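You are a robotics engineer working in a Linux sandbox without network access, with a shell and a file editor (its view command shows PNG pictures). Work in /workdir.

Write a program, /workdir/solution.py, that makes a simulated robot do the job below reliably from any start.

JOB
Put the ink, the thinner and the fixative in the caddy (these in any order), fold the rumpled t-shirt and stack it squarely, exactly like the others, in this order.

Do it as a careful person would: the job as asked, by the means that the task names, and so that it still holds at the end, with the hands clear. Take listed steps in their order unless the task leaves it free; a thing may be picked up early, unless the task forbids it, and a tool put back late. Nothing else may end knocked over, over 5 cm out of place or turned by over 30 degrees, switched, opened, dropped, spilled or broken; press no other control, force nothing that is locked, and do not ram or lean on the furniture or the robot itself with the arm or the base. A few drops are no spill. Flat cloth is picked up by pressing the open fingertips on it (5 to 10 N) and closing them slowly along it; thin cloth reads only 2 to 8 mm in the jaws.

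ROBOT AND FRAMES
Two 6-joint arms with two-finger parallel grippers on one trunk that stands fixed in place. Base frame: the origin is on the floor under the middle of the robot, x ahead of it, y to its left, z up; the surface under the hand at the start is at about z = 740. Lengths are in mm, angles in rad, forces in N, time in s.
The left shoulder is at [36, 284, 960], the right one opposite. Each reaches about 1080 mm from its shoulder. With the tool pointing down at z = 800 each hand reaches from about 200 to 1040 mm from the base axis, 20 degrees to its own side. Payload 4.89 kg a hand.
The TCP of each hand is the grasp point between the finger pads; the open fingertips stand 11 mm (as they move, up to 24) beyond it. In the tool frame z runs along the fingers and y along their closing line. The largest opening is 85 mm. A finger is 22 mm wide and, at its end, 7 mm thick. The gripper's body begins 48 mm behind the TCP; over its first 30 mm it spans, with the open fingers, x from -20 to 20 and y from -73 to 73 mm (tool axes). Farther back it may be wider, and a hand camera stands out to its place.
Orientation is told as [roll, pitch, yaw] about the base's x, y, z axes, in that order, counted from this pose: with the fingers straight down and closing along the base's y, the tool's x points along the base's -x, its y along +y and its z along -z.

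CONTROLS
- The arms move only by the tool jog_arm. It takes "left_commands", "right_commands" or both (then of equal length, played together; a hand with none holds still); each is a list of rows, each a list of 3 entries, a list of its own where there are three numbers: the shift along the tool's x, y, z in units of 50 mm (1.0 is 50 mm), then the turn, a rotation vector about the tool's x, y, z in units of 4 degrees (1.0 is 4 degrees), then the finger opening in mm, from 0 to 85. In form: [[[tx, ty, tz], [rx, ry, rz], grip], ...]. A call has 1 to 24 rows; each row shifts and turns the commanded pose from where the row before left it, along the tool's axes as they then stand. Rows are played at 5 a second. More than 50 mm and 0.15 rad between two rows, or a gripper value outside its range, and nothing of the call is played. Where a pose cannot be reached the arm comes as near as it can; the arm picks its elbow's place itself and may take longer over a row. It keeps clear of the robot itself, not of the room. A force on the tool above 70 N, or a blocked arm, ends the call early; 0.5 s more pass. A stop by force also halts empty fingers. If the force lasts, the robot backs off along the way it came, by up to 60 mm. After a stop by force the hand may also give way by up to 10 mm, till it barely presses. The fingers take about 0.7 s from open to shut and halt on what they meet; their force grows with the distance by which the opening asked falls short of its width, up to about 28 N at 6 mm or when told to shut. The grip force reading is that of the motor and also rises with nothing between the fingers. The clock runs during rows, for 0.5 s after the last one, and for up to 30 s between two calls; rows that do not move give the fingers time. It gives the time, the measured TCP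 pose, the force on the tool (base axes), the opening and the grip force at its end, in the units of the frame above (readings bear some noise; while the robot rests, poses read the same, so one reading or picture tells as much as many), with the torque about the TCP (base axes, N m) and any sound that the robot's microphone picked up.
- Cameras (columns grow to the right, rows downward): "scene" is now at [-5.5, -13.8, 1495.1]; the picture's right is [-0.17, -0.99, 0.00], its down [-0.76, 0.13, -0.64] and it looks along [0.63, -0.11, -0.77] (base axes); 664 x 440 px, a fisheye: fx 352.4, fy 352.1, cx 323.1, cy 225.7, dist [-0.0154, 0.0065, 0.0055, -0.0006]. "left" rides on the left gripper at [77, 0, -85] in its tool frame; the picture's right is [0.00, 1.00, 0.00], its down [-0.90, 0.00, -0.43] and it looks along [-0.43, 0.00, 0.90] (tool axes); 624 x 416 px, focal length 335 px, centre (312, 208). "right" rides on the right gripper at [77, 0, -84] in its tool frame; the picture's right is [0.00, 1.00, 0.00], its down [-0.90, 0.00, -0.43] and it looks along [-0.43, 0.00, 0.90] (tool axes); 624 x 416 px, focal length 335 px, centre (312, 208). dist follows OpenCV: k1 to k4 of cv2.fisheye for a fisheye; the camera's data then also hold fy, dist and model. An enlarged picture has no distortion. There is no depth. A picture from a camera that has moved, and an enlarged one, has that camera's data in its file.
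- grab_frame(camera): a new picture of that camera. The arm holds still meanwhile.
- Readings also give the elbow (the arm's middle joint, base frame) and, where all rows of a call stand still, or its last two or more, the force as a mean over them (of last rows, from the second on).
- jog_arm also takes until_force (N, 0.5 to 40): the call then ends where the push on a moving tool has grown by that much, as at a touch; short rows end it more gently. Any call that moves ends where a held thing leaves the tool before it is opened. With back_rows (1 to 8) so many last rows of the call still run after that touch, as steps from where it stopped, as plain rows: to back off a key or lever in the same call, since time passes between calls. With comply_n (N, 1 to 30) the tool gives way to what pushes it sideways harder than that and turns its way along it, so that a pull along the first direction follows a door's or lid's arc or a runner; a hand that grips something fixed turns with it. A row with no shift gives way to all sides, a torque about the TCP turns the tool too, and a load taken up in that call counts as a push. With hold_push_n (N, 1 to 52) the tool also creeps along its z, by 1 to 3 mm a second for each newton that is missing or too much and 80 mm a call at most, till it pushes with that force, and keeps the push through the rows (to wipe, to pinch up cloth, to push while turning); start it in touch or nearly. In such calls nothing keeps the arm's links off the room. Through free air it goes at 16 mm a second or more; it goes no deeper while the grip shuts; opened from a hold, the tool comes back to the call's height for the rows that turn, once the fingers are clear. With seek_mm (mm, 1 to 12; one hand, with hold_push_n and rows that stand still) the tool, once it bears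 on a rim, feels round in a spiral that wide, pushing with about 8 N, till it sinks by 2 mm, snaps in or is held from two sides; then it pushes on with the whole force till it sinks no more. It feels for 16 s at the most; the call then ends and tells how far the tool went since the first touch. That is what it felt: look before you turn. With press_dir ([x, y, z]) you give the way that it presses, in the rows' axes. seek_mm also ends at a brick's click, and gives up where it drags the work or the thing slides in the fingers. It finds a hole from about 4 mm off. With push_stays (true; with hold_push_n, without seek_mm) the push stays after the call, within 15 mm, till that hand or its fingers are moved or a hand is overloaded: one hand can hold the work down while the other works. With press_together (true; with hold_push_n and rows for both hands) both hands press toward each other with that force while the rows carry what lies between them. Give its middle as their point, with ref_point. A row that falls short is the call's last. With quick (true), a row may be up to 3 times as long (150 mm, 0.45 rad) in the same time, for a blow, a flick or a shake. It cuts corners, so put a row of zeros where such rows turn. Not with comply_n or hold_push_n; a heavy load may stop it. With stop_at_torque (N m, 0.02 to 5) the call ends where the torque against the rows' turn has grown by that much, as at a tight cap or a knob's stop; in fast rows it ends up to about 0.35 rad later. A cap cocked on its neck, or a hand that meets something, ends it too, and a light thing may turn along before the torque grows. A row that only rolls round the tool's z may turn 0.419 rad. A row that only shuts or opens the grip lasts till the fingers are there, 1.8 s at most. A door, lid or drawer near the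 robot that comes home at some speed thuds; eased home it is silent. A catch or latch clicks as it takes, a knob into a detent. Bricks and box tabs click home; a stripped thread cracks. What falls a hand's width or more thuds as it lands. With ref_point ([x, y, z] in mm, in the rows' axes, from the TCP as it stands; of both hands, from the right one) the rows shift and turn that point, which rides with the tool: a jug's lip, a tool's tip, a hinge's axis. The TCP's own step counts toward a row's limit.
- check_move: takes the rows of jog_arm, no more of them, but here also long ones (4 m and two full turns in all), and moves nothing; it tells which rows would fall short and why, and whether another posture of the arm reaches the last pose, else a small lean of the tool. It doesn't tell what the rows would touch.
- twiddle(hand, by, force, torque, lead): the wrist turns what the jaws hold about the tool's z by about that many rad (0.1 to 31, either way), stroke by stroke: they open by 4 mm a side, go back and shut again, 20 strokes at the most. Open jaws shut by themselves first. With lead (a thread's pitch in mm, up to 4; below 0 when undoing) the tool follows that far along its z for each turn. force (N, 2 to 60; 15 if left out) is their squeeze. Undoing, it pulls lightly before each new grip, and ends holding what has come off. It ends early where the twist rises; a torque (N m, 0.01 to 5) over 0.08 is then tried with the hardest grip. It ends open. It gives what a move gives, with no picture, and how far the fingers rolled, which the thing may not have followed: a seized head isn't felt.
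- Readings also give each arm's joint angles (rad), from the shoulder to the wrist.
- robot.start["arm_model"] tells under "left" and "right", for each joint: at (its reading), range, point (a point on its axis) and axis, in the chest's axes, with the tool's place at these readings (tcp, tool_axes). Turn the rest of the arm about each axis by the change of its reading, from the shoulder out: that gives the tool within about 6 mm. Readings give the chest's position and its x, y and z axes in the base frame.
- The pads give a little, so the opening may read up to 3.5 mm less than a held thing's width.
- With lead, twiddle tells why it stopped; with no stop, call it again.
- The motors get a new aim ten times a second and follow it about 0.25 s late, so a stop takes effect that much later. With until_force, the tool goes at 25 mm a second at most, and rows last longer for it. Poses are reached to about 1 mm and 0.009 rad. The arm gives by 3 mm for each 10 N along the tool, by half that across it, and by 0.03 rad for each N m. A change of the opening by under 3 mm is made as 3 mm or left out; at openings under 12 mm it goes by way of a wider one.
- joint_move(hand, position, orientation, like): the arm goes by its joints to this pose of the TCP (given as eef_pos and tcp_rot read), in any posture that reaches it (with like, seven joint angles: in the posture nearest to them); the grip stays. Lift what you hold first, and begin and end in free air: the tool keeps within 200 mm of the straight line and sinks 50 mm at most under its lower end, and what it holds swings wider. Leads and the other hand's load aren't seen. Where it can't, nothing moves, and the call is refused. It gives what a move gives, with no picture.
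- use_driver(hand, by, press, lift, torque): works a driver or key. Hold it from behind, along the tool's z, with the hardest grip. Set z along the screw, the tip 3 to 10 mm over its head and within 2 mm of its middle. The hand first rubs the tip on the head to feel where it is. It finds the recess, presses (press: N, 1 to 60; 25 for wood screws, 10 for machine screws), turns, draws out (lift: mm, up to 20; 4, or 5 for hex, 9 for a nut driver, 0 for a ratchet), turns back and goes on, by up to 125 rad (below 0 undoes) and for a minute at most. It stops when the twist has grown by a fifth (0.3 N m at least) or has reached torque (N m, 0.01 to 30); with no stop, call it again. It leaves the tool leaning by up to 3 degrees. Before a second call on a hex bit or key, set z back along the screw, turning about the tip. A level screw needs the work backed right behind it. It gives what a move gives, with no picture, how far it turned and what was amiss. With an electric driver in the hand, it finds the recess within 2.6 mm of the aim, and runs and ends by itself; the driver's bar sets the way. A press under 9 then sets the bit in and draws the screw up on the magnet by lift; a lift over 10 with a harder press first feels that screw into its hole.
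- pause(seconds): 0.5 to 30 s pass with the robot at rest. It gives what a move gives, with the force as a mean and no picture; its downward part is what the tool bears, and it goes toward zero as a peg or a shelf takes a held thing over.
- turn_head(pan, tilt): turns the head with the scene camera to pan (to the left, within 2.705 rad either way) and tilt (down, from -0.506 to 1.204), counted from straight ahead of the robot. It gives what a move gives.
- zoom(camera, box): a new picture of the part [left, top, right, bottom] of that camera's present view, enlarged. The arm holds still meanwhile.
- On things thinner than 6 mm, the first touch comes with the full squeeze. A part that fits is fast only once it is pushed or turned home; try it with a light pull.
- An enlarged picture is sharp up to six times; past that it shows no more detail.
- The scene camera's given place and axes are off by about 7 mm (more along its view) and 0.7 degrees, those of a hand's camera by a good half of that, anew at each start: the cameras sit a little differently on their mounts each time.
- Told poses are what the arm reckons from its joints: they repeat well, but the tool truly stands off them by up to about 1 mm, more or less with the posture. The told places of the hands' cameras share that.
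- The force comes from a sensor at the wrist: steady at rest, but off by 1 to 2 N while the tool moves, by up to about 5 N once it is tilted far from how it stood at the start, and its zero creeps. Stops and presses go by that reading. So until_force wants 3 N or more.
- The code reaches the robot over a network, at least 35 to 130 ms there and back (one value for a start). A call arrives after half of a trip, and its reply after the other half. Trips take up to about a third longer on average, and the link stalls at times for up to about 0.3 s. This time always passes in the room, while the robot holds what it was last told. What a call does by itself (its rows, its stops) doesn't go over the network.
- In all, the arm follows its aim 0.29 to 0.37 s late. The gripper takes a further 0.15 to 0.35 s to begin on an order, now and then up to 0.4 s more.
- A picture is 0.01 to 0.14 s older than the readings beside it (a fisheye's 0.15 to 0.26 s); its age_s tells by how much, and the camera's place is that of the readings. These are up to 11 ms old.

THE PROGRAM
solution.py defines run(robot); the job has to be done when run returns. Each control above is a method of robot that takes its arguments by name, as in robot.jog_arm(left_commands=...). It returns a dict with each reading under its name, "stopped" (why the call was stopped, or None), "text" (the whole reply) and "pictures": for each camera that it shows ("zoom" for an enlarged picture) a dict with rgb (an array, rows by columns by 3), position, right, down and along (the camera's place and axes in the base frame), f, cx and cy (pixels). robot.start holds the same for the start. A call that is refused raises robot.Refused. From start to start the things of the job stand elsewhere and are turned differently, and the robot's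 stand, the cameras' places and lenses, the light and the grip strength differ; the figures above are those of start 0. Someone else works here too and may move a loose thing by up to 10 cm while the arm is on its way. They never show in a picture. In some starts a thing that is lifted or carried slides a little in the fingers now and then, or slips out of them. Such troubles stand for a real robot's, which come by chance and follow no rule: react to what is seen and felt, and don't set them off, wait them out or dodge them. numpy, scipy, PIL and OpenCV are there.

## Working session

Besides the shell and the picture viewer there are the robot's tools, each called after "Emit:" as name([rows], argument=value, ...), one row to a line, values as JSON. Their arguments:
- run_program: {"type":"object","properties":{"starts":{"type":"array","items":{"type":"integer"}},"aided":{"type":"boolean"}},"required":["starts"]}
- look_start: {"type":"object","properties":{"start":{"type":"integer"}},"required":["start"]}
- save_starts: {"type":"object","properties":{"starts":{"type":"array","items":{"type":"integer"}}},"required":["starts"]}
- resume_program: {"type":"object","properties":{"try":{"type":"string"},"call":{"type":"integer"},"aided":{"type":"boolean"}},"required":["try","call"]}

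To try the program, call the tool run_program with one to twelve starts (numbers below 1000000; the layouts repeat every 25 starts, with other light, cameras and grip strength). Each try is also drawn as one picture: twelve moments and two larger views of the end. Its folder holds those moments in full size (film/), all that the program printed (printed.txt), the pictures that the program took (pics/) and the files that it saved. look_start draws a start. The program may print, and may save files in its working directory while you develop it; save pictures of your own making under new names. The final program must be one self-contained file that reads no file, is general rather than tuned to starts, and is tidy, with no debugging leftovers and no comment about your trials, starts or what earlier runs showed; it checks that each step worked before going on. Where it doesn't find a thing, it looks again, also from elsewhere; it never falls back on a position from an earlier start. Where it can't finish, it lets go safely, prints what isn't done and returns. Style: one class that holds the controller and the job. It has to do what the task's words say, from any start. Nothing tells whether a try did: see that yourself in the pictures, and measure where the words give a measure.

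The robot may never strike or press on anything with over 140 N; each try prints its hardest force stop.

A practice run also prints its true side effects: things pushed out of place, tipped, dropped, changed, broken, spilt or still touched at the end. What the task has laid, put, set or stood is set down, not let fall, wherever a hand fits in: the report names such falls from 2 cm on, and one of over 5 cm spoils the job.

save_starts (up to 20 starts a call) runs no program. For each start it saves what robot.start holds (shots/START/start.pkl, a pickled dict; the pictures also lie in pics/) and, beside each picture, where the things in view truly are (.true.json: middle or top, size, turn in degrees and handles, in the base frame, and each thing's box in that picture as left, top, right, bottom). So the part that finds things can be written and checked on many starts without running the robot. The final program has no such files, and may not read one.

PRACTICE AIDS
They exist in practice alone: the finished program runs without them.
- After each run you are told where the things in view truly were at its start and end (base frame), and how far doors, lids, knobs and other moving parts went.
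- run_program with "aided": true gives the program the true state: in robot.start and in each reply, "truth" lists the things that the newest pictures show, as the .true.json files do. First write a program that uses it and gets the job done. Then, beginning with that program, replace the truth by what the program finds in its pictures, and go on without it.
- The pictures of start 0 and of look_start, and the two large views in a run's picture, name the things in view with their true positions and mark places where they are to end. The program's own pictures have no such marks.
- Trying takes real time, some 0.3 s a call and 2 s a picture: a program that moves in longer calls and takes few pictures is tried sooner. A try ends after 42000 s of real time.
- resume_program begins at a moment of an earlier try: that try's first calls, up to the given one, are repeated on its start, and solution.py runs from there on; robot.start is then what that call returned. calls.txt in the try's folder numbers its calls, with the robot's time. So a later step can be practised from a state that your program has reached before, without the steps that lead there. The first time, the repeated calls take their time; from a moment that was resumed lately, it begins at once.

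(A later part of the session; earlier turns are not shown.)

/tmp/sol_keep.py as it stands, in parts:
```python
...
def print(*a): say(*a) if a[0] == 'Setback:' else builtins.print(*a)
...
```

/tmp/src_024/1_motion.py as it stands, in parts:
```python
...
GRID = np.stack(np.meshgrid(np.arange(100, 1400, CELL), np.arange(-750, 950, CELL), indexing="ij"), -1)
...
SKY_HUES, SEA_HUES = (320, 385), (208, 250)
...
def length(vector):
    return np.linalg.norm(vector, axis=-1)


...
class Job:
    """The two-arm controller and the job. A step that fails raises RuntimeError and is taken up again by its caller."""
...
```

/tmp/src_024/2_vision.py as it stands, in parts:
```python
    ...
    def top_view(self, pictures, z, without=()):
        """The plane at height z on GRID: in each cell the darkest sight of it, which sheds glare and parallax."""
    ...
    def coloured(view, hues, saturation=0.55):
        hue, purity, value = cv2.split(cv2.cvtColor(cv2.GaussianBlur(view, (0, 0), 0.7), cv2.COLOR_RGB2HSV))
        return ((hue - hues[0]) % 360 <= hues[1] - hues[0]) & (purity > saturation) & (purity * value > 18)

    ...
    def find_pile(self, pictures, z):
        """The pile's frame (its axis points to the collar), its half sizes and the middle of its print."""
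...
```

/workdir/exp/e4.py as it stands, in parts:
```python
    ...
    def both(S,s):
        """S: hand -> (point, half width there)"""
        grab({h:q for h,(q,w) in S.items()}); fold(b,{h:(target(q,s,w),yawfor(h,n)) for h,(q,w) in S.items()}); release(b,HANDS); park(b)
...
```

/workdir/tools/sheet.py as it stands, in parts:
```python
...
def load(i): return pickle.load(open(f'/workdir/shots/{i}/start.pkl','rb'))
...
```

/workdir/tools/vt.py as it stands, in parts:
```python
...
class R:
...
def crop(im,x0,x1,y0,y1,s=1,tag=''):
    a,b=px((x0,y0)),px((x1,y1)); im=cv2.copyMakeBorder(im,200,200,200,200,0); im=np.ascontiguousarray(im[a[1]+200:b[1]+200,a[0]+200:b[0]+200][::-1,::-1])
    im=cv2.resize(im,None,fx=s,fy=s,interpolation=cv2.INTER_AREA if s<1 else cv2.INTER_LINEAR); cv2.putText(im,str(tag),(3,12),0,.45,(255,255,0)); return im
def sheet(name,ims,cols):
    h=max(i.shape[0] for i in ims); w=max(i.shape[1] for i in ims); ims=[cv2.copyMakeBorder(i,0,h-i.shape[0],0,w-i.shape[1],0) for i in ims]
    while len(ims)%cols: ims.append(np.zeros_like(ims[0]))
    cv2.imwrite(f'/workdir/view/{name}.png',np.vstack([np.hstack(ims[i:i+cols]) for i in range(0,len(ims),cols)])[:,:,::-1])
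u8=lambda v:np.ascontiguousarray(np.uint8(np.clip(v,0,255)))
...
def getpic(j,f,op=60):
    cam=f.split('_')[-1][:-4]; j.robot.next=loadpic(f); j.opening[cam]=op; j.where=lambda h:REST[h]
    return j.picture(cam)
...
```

Emit:
run_program(starts=[377,402,427,452,396,421,446,380,405,398,386,390], aided=true)

```text
start 377: the program ran to its end; ended at 903 s after 435 calls; force stops 0; side effects: shirt is still touched; picture: runs/024_start377/film.png
truly, at the start (base frame, mm): ink middle [734.0, 31.0, 777.0], turned -128.0 degrees; paint caddy top [726.0, -193.0, 744.0], turned 44.0 degrees; thinner middle [661.0, -76.0, 777.0], turned -64.0 degrees; fixative middle [847.0, -31.0, 777.0], turned -96.0 degrees; painted t-shirt middle [867.0, -319.0, 772.0], its own corners (two of the hem, then the upper outer ends) [[802.0, -273.0, 741.0], [864.0, -311.0, 741.0], [844.0, -427.0, 741.0], [871.0, -224.0, 741.0]], the middle of its top edge [918.0, -388.0, 745.0], 20% lying open; folded white t-shirt middle [515.0, 27.0, 771.0], turned -132.0 degrees; folded white t-shirt middle [527.0, 23.0, 750.0], turned -135.0 degrees; caddy middle [726.0, -193.0, 757.0], turned 44.0 degrees
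truly, at the end (base frame, mm): ink middle [766.0, -162.0, 781.0], turned -129.0 degrees; paint caddy top [726.0, -193.0, 744.0], turned 44.0 degrees; thinner middle [690.0, -232.0, 781.0], turned -18.0 degrees; fixative middle [730.0, -194.0, 781.0], turned -96.0 degrees; painted t-shirt middle [508.0, 22.0, 805.0], its own corners (two of the hem, then the upper outer ends) [[608.0, 13.0, 790.0], [529.0, -44.0, 783.0], [530.0, -10.0, 809.0], [504.0, -29.0, 801.0]], the middle of its top edge [586.0, -62.0, 783.0], 23% lying open; folded white t-shirt middle [515.0, 27.0, 771.0], turned -132.0 degrees; folded white t-shirt middle [527.0, 23.0, 750.0], turned -135.0 degrees; caddy middle [726.0, -193.0, 757.0], turned 44.0 degrees
fault 25
cut
end 903 5498

start 402: the program ran to its end; ended at 147 s after 87 calls; force stops 0; side effects: none; picture: runs/024_start402/film.png
truly, at the start (base frame, mm): ink middle [734.0, 31.0, 777.0], turned -128.0 degrees; paint caddy top [726.0, -193.0, 744.0], turned 44.0 degrees; thinner middle [661.0, -76.0, 777.0], turned -64.0 degrees; fixative middle [847.0, -31.0, 777.0], turned -96.0 degrees; painted t-shirt middle [867.0, -319.0, 772.0], its own corners (two of the hem, then the upper outer ends) [[802.0, -273.0, 741.0], [864.0, -311.0, 741.0], [844.0, -427.0, 741.0], [871.0, -224.0, 741.0]], the middle of its top edge [918.0, -388.0, 745.0], 20% lying open; folded white t-shirt middle [515.0, 27.0, 771.0], turned -132.0 degrees; folded white t-shirt middle [527.0, 23.0, 750.0], turned -135.0 degrees; caddy middle [726.0, -193.0, 757.0], turned 44.0 degrees
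truly, at the end (base frame, mm): ink middle [760.0, -153.0, 781.0], turned -134.0 degrees; paint caddy top [726.0, -193.0, 744.0], turned 43.0 degrees; thinner middle [689.0, -221.0, 781.0], turned -62.0 degrees; fixative middle [724.0, -188.0, 781.0], turned -96.0 degrees; painted t-shirt middle [867.0, -319.0, 772.0], its own corners (two of the hem, then the upper outer ends) [[802.0, -273.0, 741.0], [864.0, -311.0, 741.0], [844.0, -427.0, 741.0], [871.0, -224.0, 741.0]], the middle of its top edge [918.0, -388.0, 745.0], 20% lying open
Setback at 79 s: the bottle slipped out.
Not done: the t-shirt is not neatly folded and stacked (the pile is not in sight).
end 147 113

start 427: the program ran to its end; ended at 101 s after 108 calls; force stops 0; side effects: none; picture: runs/024_start427/film.png
truly, at the start (base frame, mm): ink middle [734.0, 31.0, 777.0], turned -128.0 degrees; paint caddy top [726.0, -193.0, 744.0], turned 44.0 degrees; thinner middle [661.0, -76.0, 777.0], turned -64.0 degrees; fixative middle [847.0, -31.0, 777.0], turned -96.0 degrees; painted t-shirt middle [867.0, -319.0, 772.0], its own corners (two of the hem, then the upper outer ends) [[802.0, -273.0, 741.0], [864.0, -311.0, 741.0], [844.0, -427.0, 741.0], [871.0, -224.0, 741.0]], the middle of its top edge [918.0, -388.0, 745.0], 20% lying open; folded white t-shirt middle [515.0, 27.0, 771.0], turned -132.0 degrees; folded white t-shirt middle [527.0, 23.0, 750.0], turned -135.0 degrees; caddy middle [726.0, -193.0, 757.0], turned 44.0 degrees
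truly, at the end (base frame, mm): ink middle [734.0, 31.0, 777.0], turned -128.0 degrees; paint caddy top [726.0, -193.0, 744.0], turned 44.0 degrees; thinner middle [661.0, -76.0, 777.0], turned -64.0 degrees; fixative middle [847.0, -31.0, 777.0], turned -96.0 degrees; painted t-shirt middle [867.0, -319.0, 772.0], its own corners (two of the hem, then the upper outer ends) [[802.0, -273.0, 741.0], [864.0, -311.0, 741.0], [844.0, -427.0, 741.0], [871.0, -224.0, 741.0]], the middle of its top edge [918.0, -388.0, 745.0], 20% lying open
Setback at 10 s: the pile or the caddy is not in sight.
Setback at 18 s: the pile or the caddy is not in sight.
Setback at 26 s: the pile or the caddy is not in sight.
Setback at 34 s: the pile or the caddy is not in sight.
Setback at 43 s: the pile or the caddy is not in sight.
Setback at 51 s: the pile or the caddy is not in sight.
Setback at 59 s: the pile or the caddy is not in sight.
Setback at 68 s: the pile or the caddy is not in sight.
Setback at 76 s: the pile or the caddy is not in sight.
Setback at 84 s: the pile or the caddy is not in sight.
Setback at 92 s: the pile or the caddy is not in sight.
Setback at 100 s: the pile or the caddy is not in sight.
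Not done: the bottles are not all in the caddy (a bottle stays outside).
n
    step()
    ~~~~^^
  File "solution.py", line 1467, in fold_and_stack
    self.measure_pile()
    ~~~~~~~~~~~~~~~~~^^
  File "solution.py", line 630, in measure_pile
    pictures = self.survey(self.boxes["pile"][0][0], 450, NARROW)
                           ~~~~~~~~~~^^^^^^^^
KeyError: 'pile'

end 100 87

start 452: the program ran to its end; ended at 793 s after 393 calls; force stops 0; side effects: none; picture: runs/024_start452/film.png
truly, at the start (base frame, mm): ink middle [734.0, 31.0, 777.0], turned -128.0 degrees; paint caddy top [726.0, -193.0, 744.0], turned 44.0 degrees; thinner middle [661.0, -76.0, 777.0], turned -64.0 degrees; fixative middle [847.0, -31.0, 777.0], turned -96.0 degrees; painted t-shirt middle [867.0, -319.0, 772.0], its own corners (two of the hem, then the upper outer ends) [[802.0, -273.0, 741.0], [864.0, -311.0, 741.0], [844.0, -427.0, 741.0], [871.0, -224.0, 741.0]], the middle of its top edge [918.0, -388.0, 745.0], 20% lying open; folded white t-shirt middle [515.0, 27.0, 771.0], turned -132.0 degrees; folded white t-shirt middle [527.0, 23.0, 750.0], turned -135.0 degrees; caddy middle [726.0, -193.0, 757.0], turned 44.0 degrees
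truly, at the end (base frame, mm): ink middle [764.0, -157.0, 781.0], turned -129.0 degrees; paint caddy top [726.0, -193.0, 744.0], turned 43.0 degrees; thinner middle [692.0, -229.0, 781.0], turned -18.0 degrees; fixative middle [728.0, -193.0, 781.0], turned -96.0 degrees; painted t-shirt middle [484.0, 60.0, 796.0], its own corners (two of the hem, then the upper outer ends) [[622.0, 13.0, 793.0], [524.0, -52.0, 802.0], [465.0, 63.0, 806.0], [479.0, 81.0, 786.0]], the middle of its top edge [558.0, -13.0, 802.0], 26% lying open
Setback at 376 s: the packet is not as long as the pile.
fault 22
end 793 5303

start 396: the program ran to its end; ended at 400 s after 207 calls; force stops 0; side effects: none; picture: runs/024_start396/film.png
truly, at the start (base frame, mm): ink middle [713.0, -131.0, 777.0], turned -23.0 degrees; paint caddy top [666.0, -289.0, 744.0], turned -105.0 degrees; thinner middle [888.0, -80.0, 777.0], turned -55.0 degrees; fixative middle [738.0, 57.0, 777.0], turned 138.0 degrees; painted t-shirt middle [887.0, -342.0, 772.0], its own corners (two of the hem, then the upper outer ends) [[820.0, -301.0, 741.0], [884.0, -335.0, 741.0], [871.0, -451.0, 741.0], [886.0, -248.0, 741.0]], the middle of its top edge [943.0, -408.0, 745.0], 20% lying open; caddy middle [666.0, -289.0, 757.0], turned -105.0 degrees; folded white t-shirt middle [486.0, -82.0, 771.0], turned -133.0 degrees; folded white t-shirt middle [497.0, -86.0, 750.0], turned -135.0 degrees
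truly, at the end (base frame, mm): ink middle [652.0, -334.0, 781.0], turned -25.0 degrees; paint caddy top [666.0, -289.0, 744.0], turned -105.0 degrees; thinner middle [665.0, -285.0, 781.0], turned -54.0 degrees; fixative middle [679.0, -237.0, 781.0], turned 138.0 degrees; painted t-shirt middle [477.0, -79.0, 796.0], its own corners (two of the hem, then the upper outer ends) [[590.0, -104.0, 784.0], [495.0, -185.0, 786.0], [539.0, -74.0, 801.0], [468.0, -118.0, 801.0]], the middle of its top edge [566.0, -162.0, 783.0], 28% lying open
fault 16
end 400 2597

start 421: the program ran to its end; ended at 405 s after 223 calls; force stops 0; side effects: none; picture: runs/024_start421/film.png
truly, at the start (base frame, mm): ink middle [713.0, -131.0, 777.0], turned -23.0 degrees; paint caddy top [666.0, -289.0, 744.0], turned -105.0 degrees; thinner middle [888.0, -80.0, 777.0], turned -55.0 degrees; fixative middle [738.0, 57.0, 777.0], turned 138.0 degrees; painted t-shirt middle [887.0, -342.0, 772.0], its own corners (two of the hem, then the upper outer ends) [[820.0, -301.0, 741.0], [884.0, -335.0, 741.0], [871.0, -451.0, 741.0], [886.0, -248.0, 741.0]], the middle of its top edge [943.0, -408.0, 745.0], 20% lying open; caddy middle [666.0, -289.0, 757.0], turned -105.0 degrees
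truly, at the end (base frame, mm): ink middle [654.0, -335.0, 781.0], turned -24.0 degrees; paint caddy top [666.0, -289.0, 744.0], turned -105.0 degrees; thinner middle [666.0, -286.0, 781.0], turned -55.0 degrees; fixative middle [679.0, -238.0, 781.0], turned 139.0 degrees; painted t-shirt middle [485.0, -90.0, 794.0], its own corners (two of the hem, then the upper outer ends) [[600.0, -150.0, 790.0], [526.0, -198.0, 789.0], [527.0, -82.0, 795.0], [456.0, -151.0, 794.0]], the middle of its top edge [575.0, -159.0, 788.0], 26% lying open
fault 13
end 405 2660

start 446: the program ran to its end; ended at 419 s after 216 calls; force stops 0; side effects: none; picture: runs/024_start446/film.png
truly, at the start (base frame, mm): ink middle [713.0, -131.0, 777.0], turned -23.0 degrees; paint caddy top [666.0, -289.0, 744.0], turned -105.0 degrees; thinner middle [888.0, -80.0, 777.0], turned -55.0 degrees; fixative middle [737.0, 57.0, 777.0], turned 138.0 degrees; painted t-shirt middle [887.0, -342.0, 772.0], its own corners (two of the hem, then the upper outer ends) [[820.0, -300.0, 741.0], [884.0, -335.0, 741.0], [871.0, -451.0, 741.0], [887.0, -248.0, 741.0]], the middle of its top edge [943.0, -408.0, 745.0], 20% lying open; caddy middle [666.0, -289.0, 757.0], turned -105.0 degrees; folded white t-shirt middle [486.0, -82.0, 771.0], turned -133.0 degrees; folded white t-shirt middle [497.0, -85.0, 750.0], turned -135.0 degrees
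truly, at the end (base frame, mm): ink middle [654.0, -336.0, 781.0], turned -24.0 degrees; paint caddy top [666.0, -288.0, 744.0], turned -105.0 degrees; thinner middle [667.0, -287.0, 781.0], turned -55.0 degrees; fixative middle [680.0, -241.0, 781.0], turned 137.0 degrees; painted t-shirt middle [480.0, -71.0, 796.0], its own corners (two of the hem, then the upper outer ends) [[601.0, -91.0, 788.0], [518.0, -138.0, 791.0], [501.0, -120.0, 795.0], [473.0, -103.0, 799.0]], the middle of its top edge [560.0, -158.0, 783.0], 28% lying open
fault 10
end 419 2597

start 380: the program ran to its end; ended at 354 s after 183 calls; force stops 0; side effects: none; picture: runs/024_start380/film.png
truly, at the start (base frame, mm): ink middle [717.0, 174.0, 777.0], turned -96.0 degrees; paint caddy top [518.0, 150.0, 744.0], turned -156.0 degrees; thinner middle [662.0, 119.0, 777.0], turned -97.0 degrees; fixative middle [629.0, -90.0, 777.0], turned 145.0 degrees; painted t-shirt middle [833.0, -3.0, 772.0], its own corners (two of the hem, then the upper outer ends) [[756.0, -20.0, 741.0], [826.0, -1.0, 741.0], [898.0, -93.0, 741.0], [767.0, 64.0, 741.0]], the middle of its top edge [920.0, -12.0, 745.0], 20% lying open; folded white t-shirt middle [409.0, -93.0, 771.0], turned -92.0 degrees; folded white t-shirt middle [419.0, -92.0, 750.0], turned -95.0 degrees; caddy middle [518.0, 150.0, 757.0], turned -156.0 degrees
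truly, at the end (base frame, mm): ink middle [515.0, 147.0, 781.0], turned -101.0 degrees; thinner middle [470.0, 126.0, 781.0], turned -111.0 degrees; fixative middle [560.0, 166.0, 781.0], turned 146.0 degrees; painted t-shirt middle [387.0, -92.0, 796.0], its own corners (two of the hem, then the upper outer ends) [[464.0, -84.0, 784.0], [447.0, -174.0, 792.0], [428.0, -47.0, 802.0], [426.0, -137.0, 799.0]], the middle of its top edge [517.0, -93.0, 783.0], 28% lying open
fault 21
end 354 2659

start 405: the program ran to its end; ended at 368 s after 180 calls; force stops 0; side effects: none; picture: runs/024_start405/film.png
truly, at the start (base frame, mm): ink middle [717.0, 174.0, 777.0], turned -96.0 degrees; paint caddy top [518.0, 150.0, 744.0], turned -156.0 degrees; thinner middle [662.0, 119.0, 777.0], turned -97.0 degrees; fixative middle [629.0, -90.0, 777.0], turned 145.0 degrees; painted t-shirt middle [833.0, -3.0, 772.0], its own corners (two of the hem, then the upper outer ends) [[756.0, -20.0, 741.0], [826.0, -1.0, 741.0], [898.0, -93.0, 741.0], [767.0, 64.0, 741.0]], the middle of its top edge [920.0, -12.0, 745.0], 20% lying open; caddy middle [518.0, 150.0, 757.0], turned -156.0 degrees; folded white t-shirt middle [409.0, -93.0, 771.0], turned -92.0 degrees; folded white t-shirt middle [419.0, -92.0, 750.0], turned -95.0 degrees
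truly, at the end (base frame, mm): ink middle [519.0, 152.0, 781.0], turned -97.0 degrees; thinner middle [471.0, 132.0, 781.0], turned -129.0 degrees; fixative middle [562.0, 171.0, 781.0], turned 145.0 degrees; painted t-shirt middle [383.0, -98.0, 797.0], its own corners (two of the hem, then the upper outer ends) [[437.0, -7.0, 790.0], [452.0, -145.0, 783.0], [415.0, -55.0, 805.0], [419.0, -106.0, 796.0]], the middle of its top edge [512.0, -106.0, 783.0], 29% lying open
fault 24
end 368 2275

start 398: the program ran to its end; ended at 378 s after 197 calls; force stops 0; side effects: none; picture: runs/024_start398/film.png
truly, at the start (base frame, mm): ink middle [642.0, -89.0, 777.0], turned -151.0 degrees; paint caddy top [615.0, -313.0, 744.0], turned -113.0 degrees; thinner middle [861.0, -221.0, 777.0], turned 132.0 degrees; fixative middle [742.0, -217.0, 777.0], turned 124.0 degrees; painted t-shirt middle [820.0, -411.0, 772.0], its own corners (two of the hem, then the upper outer ends) [[752.0, -369.0, 741.0], [816.0, -404.0, 741.0], [803.0, -520.0, 741.0], [819.0, -317.0, 741.0]], the middle of its top edge [875.0, -478.0, 745.0], 21% lying open; caddy middle [615.0, -313.0, 757.0], turned -113.0 degrees; folded white t-shirt middle [419.0, -150.0, 771.0], turned -134.0 degrees; folded white t-shirt middle [429.0, -155.0, 750.0], turned -136.0 degrees
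truly, at the end (base frame, mm): ink middle [614.0, -309.0, 781.0], turned -150.0 degrees; paint caddy top [615.0, -313.0, 744.0], turned -113.0 degrees; thinner middle [634.0, -261.0, 781.0], turned 133.0 degrees; fixative middle [594.0, -355.0, 781.0], turned 123.0 degrees; painted t-shirt middle [404.0, -142.0, 795.0], its own corners (two of the hem, then the upper outer ends) [[476.0, -199.0, 794.0], [424.0, -225.0, 787.0], [458.0, -134.0, 800.0], [390.0, -205.0, 800.0]], the middle of its top edge [488.0, -232.0, 783.0], 27% lying open; caddy middle [615.0, -313.0, 757.0], turned -113.0 degrees; folded white t-shirt middle [419.0, -150.0, 771.0], turned -134.0 degrees
fault 10
end 378 2650

start 386: the program ran to its end; ended at 356 s after 182 calls; force stops 0; side effects: none; picture: runs/024_start386/film.png
truly, at the start (base frame, mm): ink middle [348.0, 46.0, 777.0], turned -155.0 degrees; paint caddy top [590.0, 128.0, 744.0], turned -38.0 degrees; thinner middle [402.0, 96.0, 777.0], turned 166.0 degrees; fixative middle [436.0, 5.0, 777.0], turned -1.0 degrees; painted t-shirt middle [816.0, -136.0, 772.0], its own corners (two of the hem, then the upper outer ends) [[739.0, -118.0, 741.0], [811.0, -130.0, 741.0], [836.0, -244.0, 741.0], [785.0, -47.0, 741.0]], the middle of its top edge [891.0, -181.0, 745.0], 21% lying open; folded white t-shirt middle [387.0, -160.0, 771.0], turned -91.0 degrees; folded white t-shirt middle [397.0, -158.0, 750.0], turned -94.0 degrees; caddy middle [590.0, 128.0, 757.0], turned -38.0 degrees
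truly, at the end (base frame, mm): ink middle [550.0, 157.0, 781.0], turned -155.0 degrees; paint caddy top [590.0, 128.0, 744.0], turned -38.0 degrees; thinner middle [629.0, 95.0, 781.0], turned -135.0 degrees; fixative middle [590.0, 126.0, 781.0], turned 13.0 degrees; painted t-shirt middle [369.0, -156.0, 797.0], its own corners (two of the hem, then the upper outer ends) [[429.0, -93.0, 786.0], [449.0, -210.0, 792.0], [402.0, -111.0, 812.0], [413.0, -213.0, 800.0]], the middle of its top edge [487.0, -164.0, 783.0], 27% lying open; folded white t-shirt middle [387.0, -160.0, 771.0], turned -91.0 degrees
fault 14
end 356 2431

start 390: the program ran to its end; ended at 363 s after 182 calls; force stops 0; side effects: none; picture: runs/024_start390/film.png
truly, at the start (base frame, mm): ink middle [506.0, 92.0, 777.0], turned -113.0 degrees; paint caddy top [708.0, -143.0, 744.0], turned -101.0 degrees; thinner middle [579.0, 56.0, 777.0], turned 129.0 degrees; fixative middle [649.0, 112.0, 777.0], turned 67.0 degrees; painted t-shirt middle [882.0, 21.0, 772.0], its own corners (two of the hem, then the upper outer ends) [[808.0, 50.0, 741.0], [877.0, 27.0, 741.0], [885.0, -89.0, 741.0], [864.0, 114.0, 741.0]], the middle of its top edge [948.0, -34.0, 745.0], 21% lying open; caddy middle [708.0, -143.0, 757.0], turned -101.0 degrees; folded white t-shirt middle [398.0, -94.0, 771.0], turned -85.0 degrees; folded white t-shirt middle [410.0, -86.0, 750.0], turned -88.0 degrees
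truly, at the end (base frame, mm): ink middle [720.0, -94.0, 781.0], turned -113.0 degrees; paint caddy top [708.0, -143.0, 744.0], turned -101.0 degrees; thinner middle [702.0, -190.0, 781.0], turned -153.0 degrees; fixative middle [711.0, -141.0, 781.0], turned 67.0 degrees; painted t-shirt middle [385.0, -96.0, 794.0], its own corners (two of the hem, then the upper outer ends) [[484.0, -77.0, 791.0], [465.0, -152.0, 796.0], [400.0, -65.0, 803.0], [422.0, -149.0, 792.0]], the middle of its top edge [506.0, -80.0, 783.0], 28% lying open
fault 20
end 362 2449
```

```bash
cd /workdir; cat src/3_bottles.py; ls runs/024_start427/pics | head -20; tail -25 runs/024_start402/log.txt | cut -c1-200
```

```text
    def find_things(self, first_pan=0):
        """Finds the pile, the table's edges and the caddy from the head; gives the pictures that show them."""
        for pan in np.roll(PANS, -first_pan):
            pictures = self.overview(float(pan))
            if self.table is None:
                pile = self.find_pile(pictures, TABLE + 35)
                if pile is None:
                    continue
                self.boxes["pile"] = pile[0], pile[1] + 8, TABLE + 45
                self.find_table(pictures)
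            caddy = self.find_caddy(pictures)
            if caddy is not None:
                self.boxes.update(caddy)
                return pictures
        raise RuntimeError("the pile or the caddy is not in sight")

    def measure_pile(self):
        """Measures the pile from above."""
        for _ in range(2):
            pictures = self.survey(self.boxes["pile"][0][0], 450, NARROW)
            pile = self.find_pile(pictures, TABLE + 37)
            if pile is not None:
                self.pile = pile
                self.boxes["pile"] = pile[0], pile[1] + 8, TABLE + 45
                self.find_table(pictures)
                return
            self.table = None
            self.find_things()
        raise RuntimeError("the pile is not in sight")

    # ---------------------------------------------------------------- the bottles

    def measure_caddy(self, hand=None):
        """Measures the caddy from above; gives the places of the bottles in it."""
        for _ in range(3):
            guess = self.boxes["caddy"][0][0]
            pictures = self.survey(guess, 420, (-90,), hand)
            caddy = self.find_caddy(pictures)
            if caddy is None:
                self.find_things()
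                continue
            self.boxes.update(caddy)
            if length(self.boxes["caddy"][0][0] - guess) < 45:
                return {name: frame[0] for name, (frame, _) in self.find_bottles(pictures, stowed=True).items()}
        raise RuntimeError("the caddy is not in sight")

    def search_bottles(self):
        """Looks over the table from above, for bottles that are hidden from the head."""
        found = {}
        for along, across in itertools.product((250, 550), (220, 520)):
            for picture in self.survey(place(self.table, along, across), 450, (-250, -50)):
                found.update(self.find_bottles([picture]))
        return found

    def stow_bottles(self):
        """Puts the bottles in the caddy one by one, until all are seen in it."""
        failures = 0
        for attempt in range(12):
            try:
                found = self.find_bottles(self.find_things(attempt // 4))
                stowed = self.measure_caddy()
                if len(stowed) == len(BOTTLE_HUES):
                    return
                if not found.keys() - stowed.keys():
                    found = self.search_bottles()
                loose = {name: frame[0] for name, (frame, _) in found.items() if name not in stowed}
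                if loose:
                    caddy = self.boxes["caddy"][0][0]
                    name = sorted(loose, key=lambda name: length(loose[name] - caddy))[failures % len(loose)]
                    self.stow(name, loose.pop(name), list(loose.values()), list(stowed.values()))
            except self.setbacks as setback:
                self.recover(setback)
                failures += 1
        raise RuntimeError("a bottle stays outside")

    def free_slot(self, stowed, start):
        """A free place in the caddy, the one farthest from where the bottle comes from."""
        slots = [place(self.boxes["caddy"][0], along) for along in (-50, 0, 50)]
        return max(slots, key=lambda slot: min([38] + [length(slot - other) for other in stowed])
                   + 0.001 * length(slot - start))

    def stow(self, name, point, loose, stowed):
        slot = self.free_slot(stowed, point)
        hand = min(SIDE, key=lambda hand: max(length(point - BASE[hand]), length(slot - BASE[hand])))
        for _ in range(3):
            found = self.find_bottles(self.survey(point, 300, (-30,), hand))
            if name not in found:
                found = self.find_bottles(self.survey(point, 320, (-75,), hand))
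            if name not in found:
                raise RuntimeError(f"the {name} is not where it was seen")
            (centre, axis), half_length = found.pop(name)
            shift, point = length(centre - point), centre
            if shift < 30:
                break
        others = loose + stowed + [frame[0] for frame, _ in found.values()]
        if half_length > 21.5:
            return self.stand_up(hand, (point, axis), others)
        caddy_yaw = bearing(self.boxes["caddy"][0][1])

        def finger_room(yaw):
            fingers = point + np.outer([-50, -32, 32, 50], left_of(way(yaw)))
            return min(30, self.off_box(self.boxes["pile"], fingers).min() + 5,
                       *(length(fingers - other).min() - 25 for other in others))

        yaw = max(caddy_yaw + np.arange(-90, 90, 15), key=lambda yaw: finger_room(yaw) - 0.02 * abs(yaw - caddy_yaw))
        plan = [self.pose(point, BOTTLE_GRIP, yaw, 60), self.pose(slot, BOTTLE_GRIP + 4, caddy_yaw, 60)]
        grip = self.fit(hand, self.best_tracks([{hand: plan}])[hand][0])
        self.grip_bottle(hand, grip)

        way_there = np.linspace(point, slot, 40)
        clear = self.off_box(self.boxes["pile"], way_there).min() > 15 and all(
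            length(way_there - other).min() > 42 for other in others)
        for _ in range(3):
            if self.set_down(hand, grip, slot, 48 if clear else 92):
                return
            stowed = [other for key, other in self.measure_caddy(hand).items() if key != name]
            slot, clear = self.free_slot(stowed, point), False
        raise RuntimeError(f"the {name} doesn't go into the caddy")

    def grip_bottle(self, hand, grip):
        self.travel({hand: self.backed(grip)})
        self.move({hand: [grip - np.append(54 * self.axes(grip)[:, 2], np.zeros(4))]})
        self.move({hand: [grip]}, until_force=6)
        if self.where(hand)[2] > grip[2] + 5:
            raise RuntimeError("the fingers met something on their way down")
        self.fingers([hand], 0)
        if not 26 < self.width(hand) < 34:
            self.fingers([hand], 60)
            raise RuntimeError("the bottle is not in the fingers")

    def set_down(self, hand, grip, slot, lift):
        """Carries the held bottle upright to a place in the caddy and stands it there; False if it is blocked."""
        turn = wrap(bearing(self.boxes["caddy"][0][1]) - grip[5], 180)
        goal = self.pose(slot, grip[2] + lift, grip[5] + turn, 0, length(grip[3:5]) * way(bearing(grip[3:5]) + turn))
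        if abs(self.fit(hand, goal)[5] - goal[5]) > 15:
            turn -= 180 * np.sign(turn)
            goal[3:6] = *-goal[3:5], grip[5] + turn
        now = self.where(hand)
        if not self.move({hand: [self.altered(now, z=max(now[2], goal[2])), goal]}, step=35) or self.width(hand) < 10:
            raise RuntimeError("the bottle slipped out")
        self.move({hand: [self.altered(goal, z=grip[2] + 48)]})
        self.move({hand: [self.altered(goal, z=grip[2] + 2)]}, until_force=4)
        if self.where(hand)[2] > grip[2] + 25 and self.width(hand) > 10:
            return False
        self.let_go([hand], 44)
        return True

    def stand_up(self, hand, frame, others):
        """Tips a lying bottle upright, the fingers leaning toward its foot, or lays it where there is room for that."""
        def tipping(middle, yaw):
            plan = [self.pose(middle - 6 * way(yaw), TABLE + 10, yaw, 56, -48 * way(yaw)),
                    self.pose(middle + 5 * way(yaw), TABLE + 31, yaw, 0, 42 * way(yaw))]
            tracks, room = self.choose([{hand: plan}])
            for pose in tracks[hand]:
                reached = self.fit(hand, pose)
                room = min(room, self.gap(self.body(hand, reached), standing), 20 - length(reached[3:5] - pose[3:5]),
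                           20 - 2 * abs(wrap(reached[5] - yaw, 180)))
            return tracks[hand], room

        def merit(spot, turn):
            room = min(self.room_at(spot) + 10, length(taken - spot).min(), 70)
            return 2 * min(tipping(spot, yaw + turn)[1], 12) + room - 0.05 * length(spot - middle)

        standing = np.array([[*other, TABLE + 50, 20] for other in (*others, self.boxes["caddy"][0][0])])
        middle, yaw = place(frame, 10), bearing(frame[1])
        (grip, goal), room = tipping(middle, yaw)
        if room < 3:
            self.find_cloth(self.overview(), TABLE)
            taken = standing[:, :2] if self.cloth_centre is None else np.vstack([standing[:, :2], self.cloth])
            spots = middle + np.concatenate([radius * way(np.arange(0, 360, 45.0)) for radius in (60, 140)])
            spot, turn = max(itertools.product(spots, range(-90, 91, 45)), key=lambda choice: merit(*choice))
            plan = [self.pose(middle, TABLE + 10, yaw, 46), self.pose(spot, TABLE + 9, yaw + turn, 0)]
            grip, goal = self.choose([{hand: plan}])[0][hand]
        self.grip_bottle(hand, self.fit(hand, grip))
        height = TABLE + (95 if length(goal[:2] - grip[:2]) > 100 else 52)
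        self.move({hand: [self.altered(pose, z, 0) for pose, z in ((grip, height), (goal, height), (goal, TABLE + 50))]})
        self.move({hand: [goal]}, until_force=4)
        self.let_go([hand], 56)
000_left.json
000_left.png
000_right.json
000_right.png
000_scene.json
000_scene.png
003_scene.json
003_scene.png
006_scene.json
006_scene.png
009_scene.json
009_scene.png
012_scene.json
012_scene.png
015_scene.json
015_scene.png
018_scene.json
018_scene.png
021_scene.json
021_scene.png
59 t=104.1 r=77 stow/set_down n1  | r [ 763 -153  824    0    0   44] F[-0.3 -0.2 -0.9] w28.8 g31   
60 t=106.9 r=79 stow/set_down n2  | r [ 761 -153  781    0    0   44] F[ 0.  -0.3  0.8] w28.8 g31  STOP stopped in row 2 (right hand): the force on the tool changed by as much as was asked; the comman
61 t=108.3 r=80 stow/set_down/let_go n1  | r [ 761 -153  781    0    0   44] F[-0.4  0.   0.3] w43.6 g0   
62 t=109.4 r=81 stow/set_down/let_go n2  | r [ 762 -153  870    0    0   44] F[-0.4 -0.1 -0.5] w43.6 g0   
63 t=112.5 r=83 find_things/overview/travel n11  | l [ 430  560 1080    0    0  -60] F[-0.4 -0.5  0.2] w85.2 g0 | r [ 428 -449 1079    0    0   59] F[ 0.  -0.2 -0.3] w43.6 g0   
65 t=113.8 find_things/overview/picture PIC 13 scene 
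66 t=117.1 r=87 measure_caddy/survey/travel n9  | l [ 430  560 1080    0    0  -60] F[-0.2 -0.1 -0.2] w85.2 g0 | r [ 714 -192 1051    0    0  110] F[-0.7 -0.8 -0.6] w59.6 g0   
67 t=117.1 measure_caddy/survey/picture PIC 14 right 
68 t=120.7 r=90 measure_pile/survey/travel n11  | l [ 556   96 1079    0    0 -130] F[-0.3 -0.4  0.1] w60.4 g0 | r [ 430 -451 1080    0    0   60] F[ 0.1 -0.3 -0.6] w59.6 g0   
69 t=120.7 measure_pile/survey/picture PIC 15 left 
70 t=122.4 r=92 measure_pile/survey/travel n4  | l [ 458  -19 1082    0    0 -130] F[-0.6  0.5  0.3] w60.4 g0 | r [ 430 -449 1080    0    0   60] F[ 0.1 -0.4 -0.3] w59.6 g0   
71 t=122.4 measure_pile/survey/picture PIC 16 left 
72 t=126.0 r=95 measure_pile/find_things/overview/travel n13  | l [ 432  560 1079    0    0  -60] F[-0.1 -0.9 -0.2] w60.4 g0 | r [ 430 -449 1080    0    0   60] F[-0.2 -0.2  0. ] w59.6 g0   
74 t=127.3 measure_pile/find_things/overview/picture PIC 17 scene 
75 t=131.1 r=99 measure_pile/survey/travel n11  | l [ 557   97 1082    0    0 -130] F[-0.4 -0.3  0. ] w60.4 g0 | r [ 430 -450 1080    0    0   60] F[ 0.  -0.4 -1. ] w59.6 g0   
76 t=131.1 measure_pile/survey/picture PIC 18 left 
77 t=132.7 r=101 measure_pile/survey/travel n4  | l [ 458  -18 1082    0    0 -130] F[-0.7 -0.3  0.1] w60.4 g0 | r [ 430 -450 1080    0    0   60] F[-0.1 -0.3 -0.7] w59.6 g0   
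78 t=132.7 measure_pile/survey/picture PIC 19 left 
79 t=136.4 r=103 measure_pile/find_things/overview/travel n13  | l [ 431  560 1079    0    0  -60] F[-0.5 -0.5  0.3] w60.4 g0 | r [ 430 -450 1080    0    0   60] F[ 0.1 -0.3  0. ] w59.6 g0   
81 t=137.4 measure_pile/find_things/overview/picture PIC 20 scene 
82 t=139.0 r=106 find_things/overview/travel n1  | l [ 430  560 1080    0    0  -60] F[-0.2 -0.5  0.1] w60.4 g0 | r [ 430 -450 1080    0    0   60] F[-0.1 -0.4 -0.2] w59.6 g0   
84 t=140.1 find_things/overview/picture PIC 21 scene 
85 t=144.2 r=110 measure_caddy/survey/travel n9  | l [ 430  560 1080    0    0  -60] F[-0.6 -0.3 -0.2] w60.4 g0 | r [ 713 -191 1049    0    0  111] F[-0.1 -0.1 -0.3] w59.6 g0   
86 t=144.2 measure_caddy/survey/picture PIC 22 right 
87 t=147.2 r=113 travel n9  | l [ 430  560 1080    0    0  -60] F[-0.6 -0.1  0.4] w36.4 g0 | r [ 428 -449 1081    0    0   60] F[-0.1 -0.4  0.1] w35.6 g0   
```

```bash
cd /workdir && python3 - <<'E'
import cv2,glob,numpy as np
F=sorted(glob.glob('runs/024_start427/pics/*scene.png'))[1:4]+[f for f in sorted(glob.glob('runs/024_start402/pics/*.png')) if int(f.split('/')[-1][:3]) in (65,69,71)]
print(F)
ims=[cv2.resize(cv2.imread(f),(640,424)) for f in F]
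cv2.imwrite('view/a.png',np.vstack([np.hstack(ims[:3]),np.hstack(ims[3:6])]))
E
```

```text
['runs/024_start427/pics/003_scene.png', 'runs/024_start427/pics/006_scene.png', 'runs/024_start427/pics/009_scene.png']Traceback (most recent call last):
  File "<stdin>", line 5, in <module>
    return _nx.concatenate(arrs, 1, dtype=dtype, casting=casting)
           ~~~~~~~~~~~~~~~^^^^^^^^^^^^^^^^^^^^^^^^^^^^^^^^^^^^^^^
ValueError: need at least one array to concatenate
```

```bash
cd /workdir && ls runs/024_start402/pics/*.png | tr '\n' ' '; python3 - <<'E'
import cv2,glob,numpy as np
G=[f for f in sorted(glob.glob('runs/024_start402/pics/*.png')) if '/000_' not in f]
F=sorted(glob.glob('runs/024_start427/pics/*scene.png'))[1:4]+[G[12],G[14],G[15]]
print(F)
ims=[cv2.resize(cv2.imread(f),(640,424)) for f in F]
cv2.imwrite('view/a.png',np.vstack([np.hstack(ims[:3]),np.hstack(ims[3:6])]))
E
```

```text
runs/024_start402/pics/000_left.png runs/024_start402/pics/000_right.png runs/024_start402/pics/000_scene.png runs/024_start402/pics/003_scene.png runs/024_start402/pics/005_right.png runs/024_start402/pics/008_right.png runs/024_start402/pics/023_scene.png runs/024_start402/pics/025_right.png runs/024_start402/pics/028_right.png runs/024_start402/pics/043_scene.png runs/024_start402/pics/045_right.png runs/024_start402/pics/048_right.png runs/024_start402/pics/061_scene.png runs/024_start402/pics/063_right.png runs/024_start402/pics/066_right.png runs/024_start402/pics/081_scene.png runs/024_start402/pics/083_right.png runs/024_start402/pics/086_left.png runs/024_start402/pics/088_left.png runs/024_start402/pics/092_scene.png runs/024_start402/pics/094_left.png runs/024_start402/pics/096_left.png runs/024_start402/pics/100_scene.png runs/024_start402/pics/103_scene.png runs/024_start402/pics/105_right.png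 ['runs/024_start427/pics/003_scene.png', 'runs/024_start427/pics/006_scene.png', 'runs/024_start427/pics/009_scene.png', 'runs/024_start402/pics/081_scene.png', 'runs/024_start402/pics/086_left.png', 'runs/024_start402/pics/088_left.png']
```

View /workdir/view/a.png

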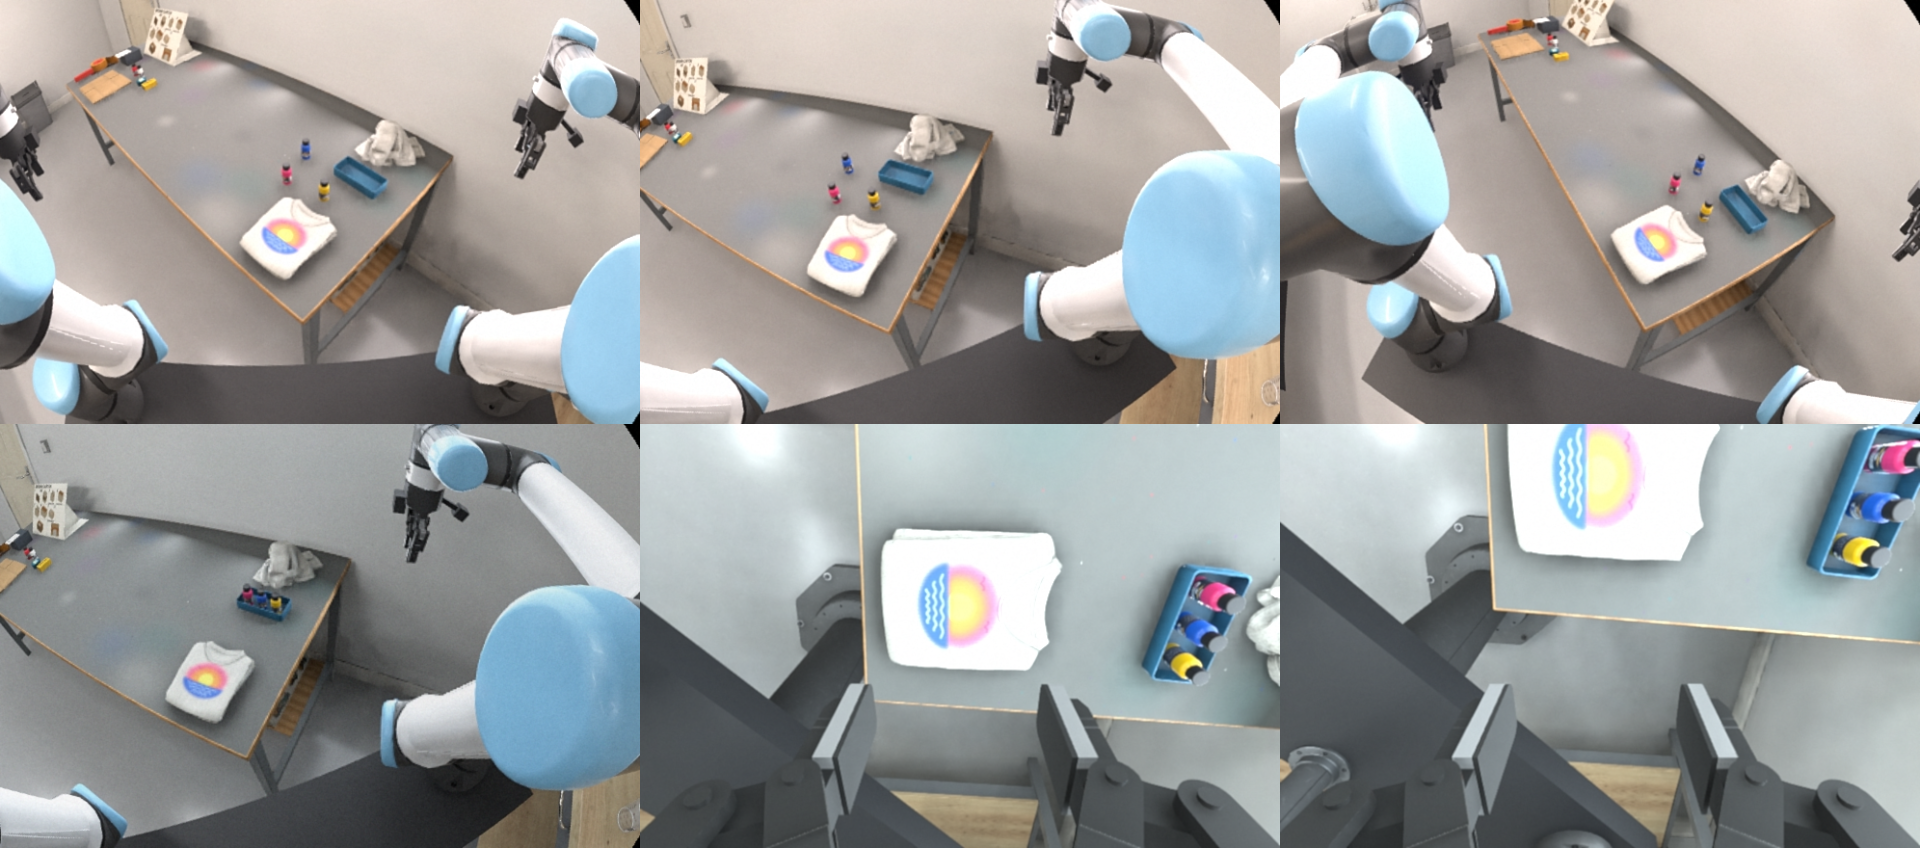

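```bash
cd /workdir && ls shots | tr '\n' ' '; cat > /tmp/pr.py <<'E'
exec(open('/workdir/tools/vt.py').read())
ims=[]
for st,fs in ((427,['003_scene']),(427,['006_scene']),(402,['086_left','088_left']),(402,['081_scene']),(377,['003_scene'])):
    j=Job(R(load(st%25))); P=[getpic(j,f'/workdir/runs/024_start{st}/pics/{f}.png') for f in fs]; view,seen=j.top_view(P,777)
    sky,sea=(seen&j.coloured(view,h,.3) for h in (SKY_HUES,SEA_HUES)); both=np.minimum(*(cv2.blur(np.float32(p),(55,55)) for p in (sky,sea)))*110**2
    near=length(GRID-[515,27])<80; hue,pur,val=cv2.split(cv2.cvtColor(cv2.GaussianBlur(view,(0,0),.7),cv2.COLOR_RGB2HSV))
    print(st,fs,both.max(),(sky&near).sum()*4,(sea&near).sum()*4,j.find_pile(P,777) is not None)
    for lo in (.15,.3): print('    ',np.histogram(hue[near&(pur>lo)],np.arange(0,361,20))[0]*4)
    ims+=[crop(u8(view),380,650,-110,160,2.5),crop(u8(np.dstack([sky,0*sky,sea])*255.),380,650,-110,160,2.5)]
sheet('a',ims[::2]+ims[1::2],5)
E
python3 /tmp/pr.py
```

```text
0 1 10 11 119 12 13 14 144 15 16 169 17 18 19 194 2 20 21 219 22 23 24 244 25 26 269 27 28 29 294 3 4 44 5 6 69 7 8 9 94 427 ['003_scene'] 892.0 892 3124 False
     [ 580  912  820 1172    8    0    0    0    0    8 1688 2140  144   88   56  144 1660  720]
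     [ 324  864  788 1076    0    0    0    0    0    0 1556 1540   36    4    0    0  212  192]
427 ['006_scene'] 767.99994 768 3100 False
     [ 576  908  824 1176   20    0    0    0    0    0 1696 2148  136   92   60  164 1636  700]
     [ 324  852  792 1064    0    0    0    0    0    0 1572 1500   40    0    0    0  152  120]
402 ['086_left', '088_left'] 780.0 268 1396 False
     [ 460  680 2348    0    0    0    0    0    0  628 2532  152   56   12   40   96 1604  416]
     [  80  648 2200    0    0    0    0    0    0    0 1848   48    0    0    0    0   88    0]
402 ['081_scene'] 3128.0002 3468 3128 True
     [1008 1312 1116   64    0    0    0    0    0    0  484 3192  120   84   36   60  264 3072]
     [ 968 1292 1104    0    0    0    0    0    0    0  424 2672   48   12    0    4  144 2028]
377 ['003_scene'] 3144.0 3192 3216 True
     [ 936 1328  748  608    0    0    0    0    0    0  104 3732  132   92   44   68 1004 2316]
     [ 892 1308  708  540    0    0    0    0    0    0   56 3128   44    0    0    0  408 1564]
```

Emit:
save_starts(starts=[1002,1027,1052,1077,1102,1021,1046,1023,1048,1005,1011,1007,1000,1013,1018,1020,1009,1016,1003,1014])

```text
shots/1002: start.pkl, pics/000_scene.true.json, pics/000_right.true.json, pics/000_left.true.json
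shots/1027: start.pkl, pics/000_scene.true.json, pics/000_right.true.json, pics/000_left.true.json
shots/1052: start.pkl, pics/000_scene.true.json, pics/000_right.true.json, pics/000_left.true.json
shots/1077: start.pkl, pics/000_scene.true.json, pics/000_right.true.json, pics/000_left.true.json
shots/1102: start.pkl, pics/000_scene.true.json, pics/000_right.true.json, pics/000_left.true.json
shots/1021: start.pkl, pics/000_scene.true.json, pics/000_right.true.json, pics/000_left.true.json
shots/1046: start.pkl, pics/000_scene.true.json, pics/000_right.true.json, pics/000_left.true.json
shots/1023: start.pkl, pics/000_scene.true.json, pics/000_right.true.json, pics/000_left.true.json
shots/1048: start.pkl, pics/000_scene.true.json, pics/000_right.true.json, pics/000_left.true.json
shots/1005: start.pkl, pics/000_scene.true.json, pics/000_right.true.json, pics/000_left.true.json
shots/1011: start.pkl, pics/000_scene.true.json, pics/000_right.true.json, pics/000_left.true.json
shots/1007: start.pkl, pics/000_scene.true.json, pics/000_right.true.json, pics/000_left.true.json
shots/1000: start.pkl, pics/000_scene.true.json, pics/000_right.true.json, pics/000_left.true.json
shots/1013: start.pkl, pics/000_scene.true.json, pics/000_right.true.json, pics/000_left.true.json
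shots/1018: start.pkl, pics/000_scene.true.json, pics/000_right.true.json, pics/000_left.true.json
shots/1020: start.pkl, pics/000_scene.true.json, pics/000_right.true.json, pics/000_left.true.json
shots/1009: start.pkl, pics/000_scene.true.json, pics/000_right.true.json, pics/000_left.true.json
shots/1016: start.pkl, pics/000_scene.true.json, pics/000_right.true.json, pics/000_left.true.json
shots/1003: start.pkl, pics/000_scene.true.json, pics/000_right.true.json, pics/000_left.true.json
shots/1014: start.pkl, pics/000_scene.true.json, pics/000_right.true.json, pics/000_left.true.json
```

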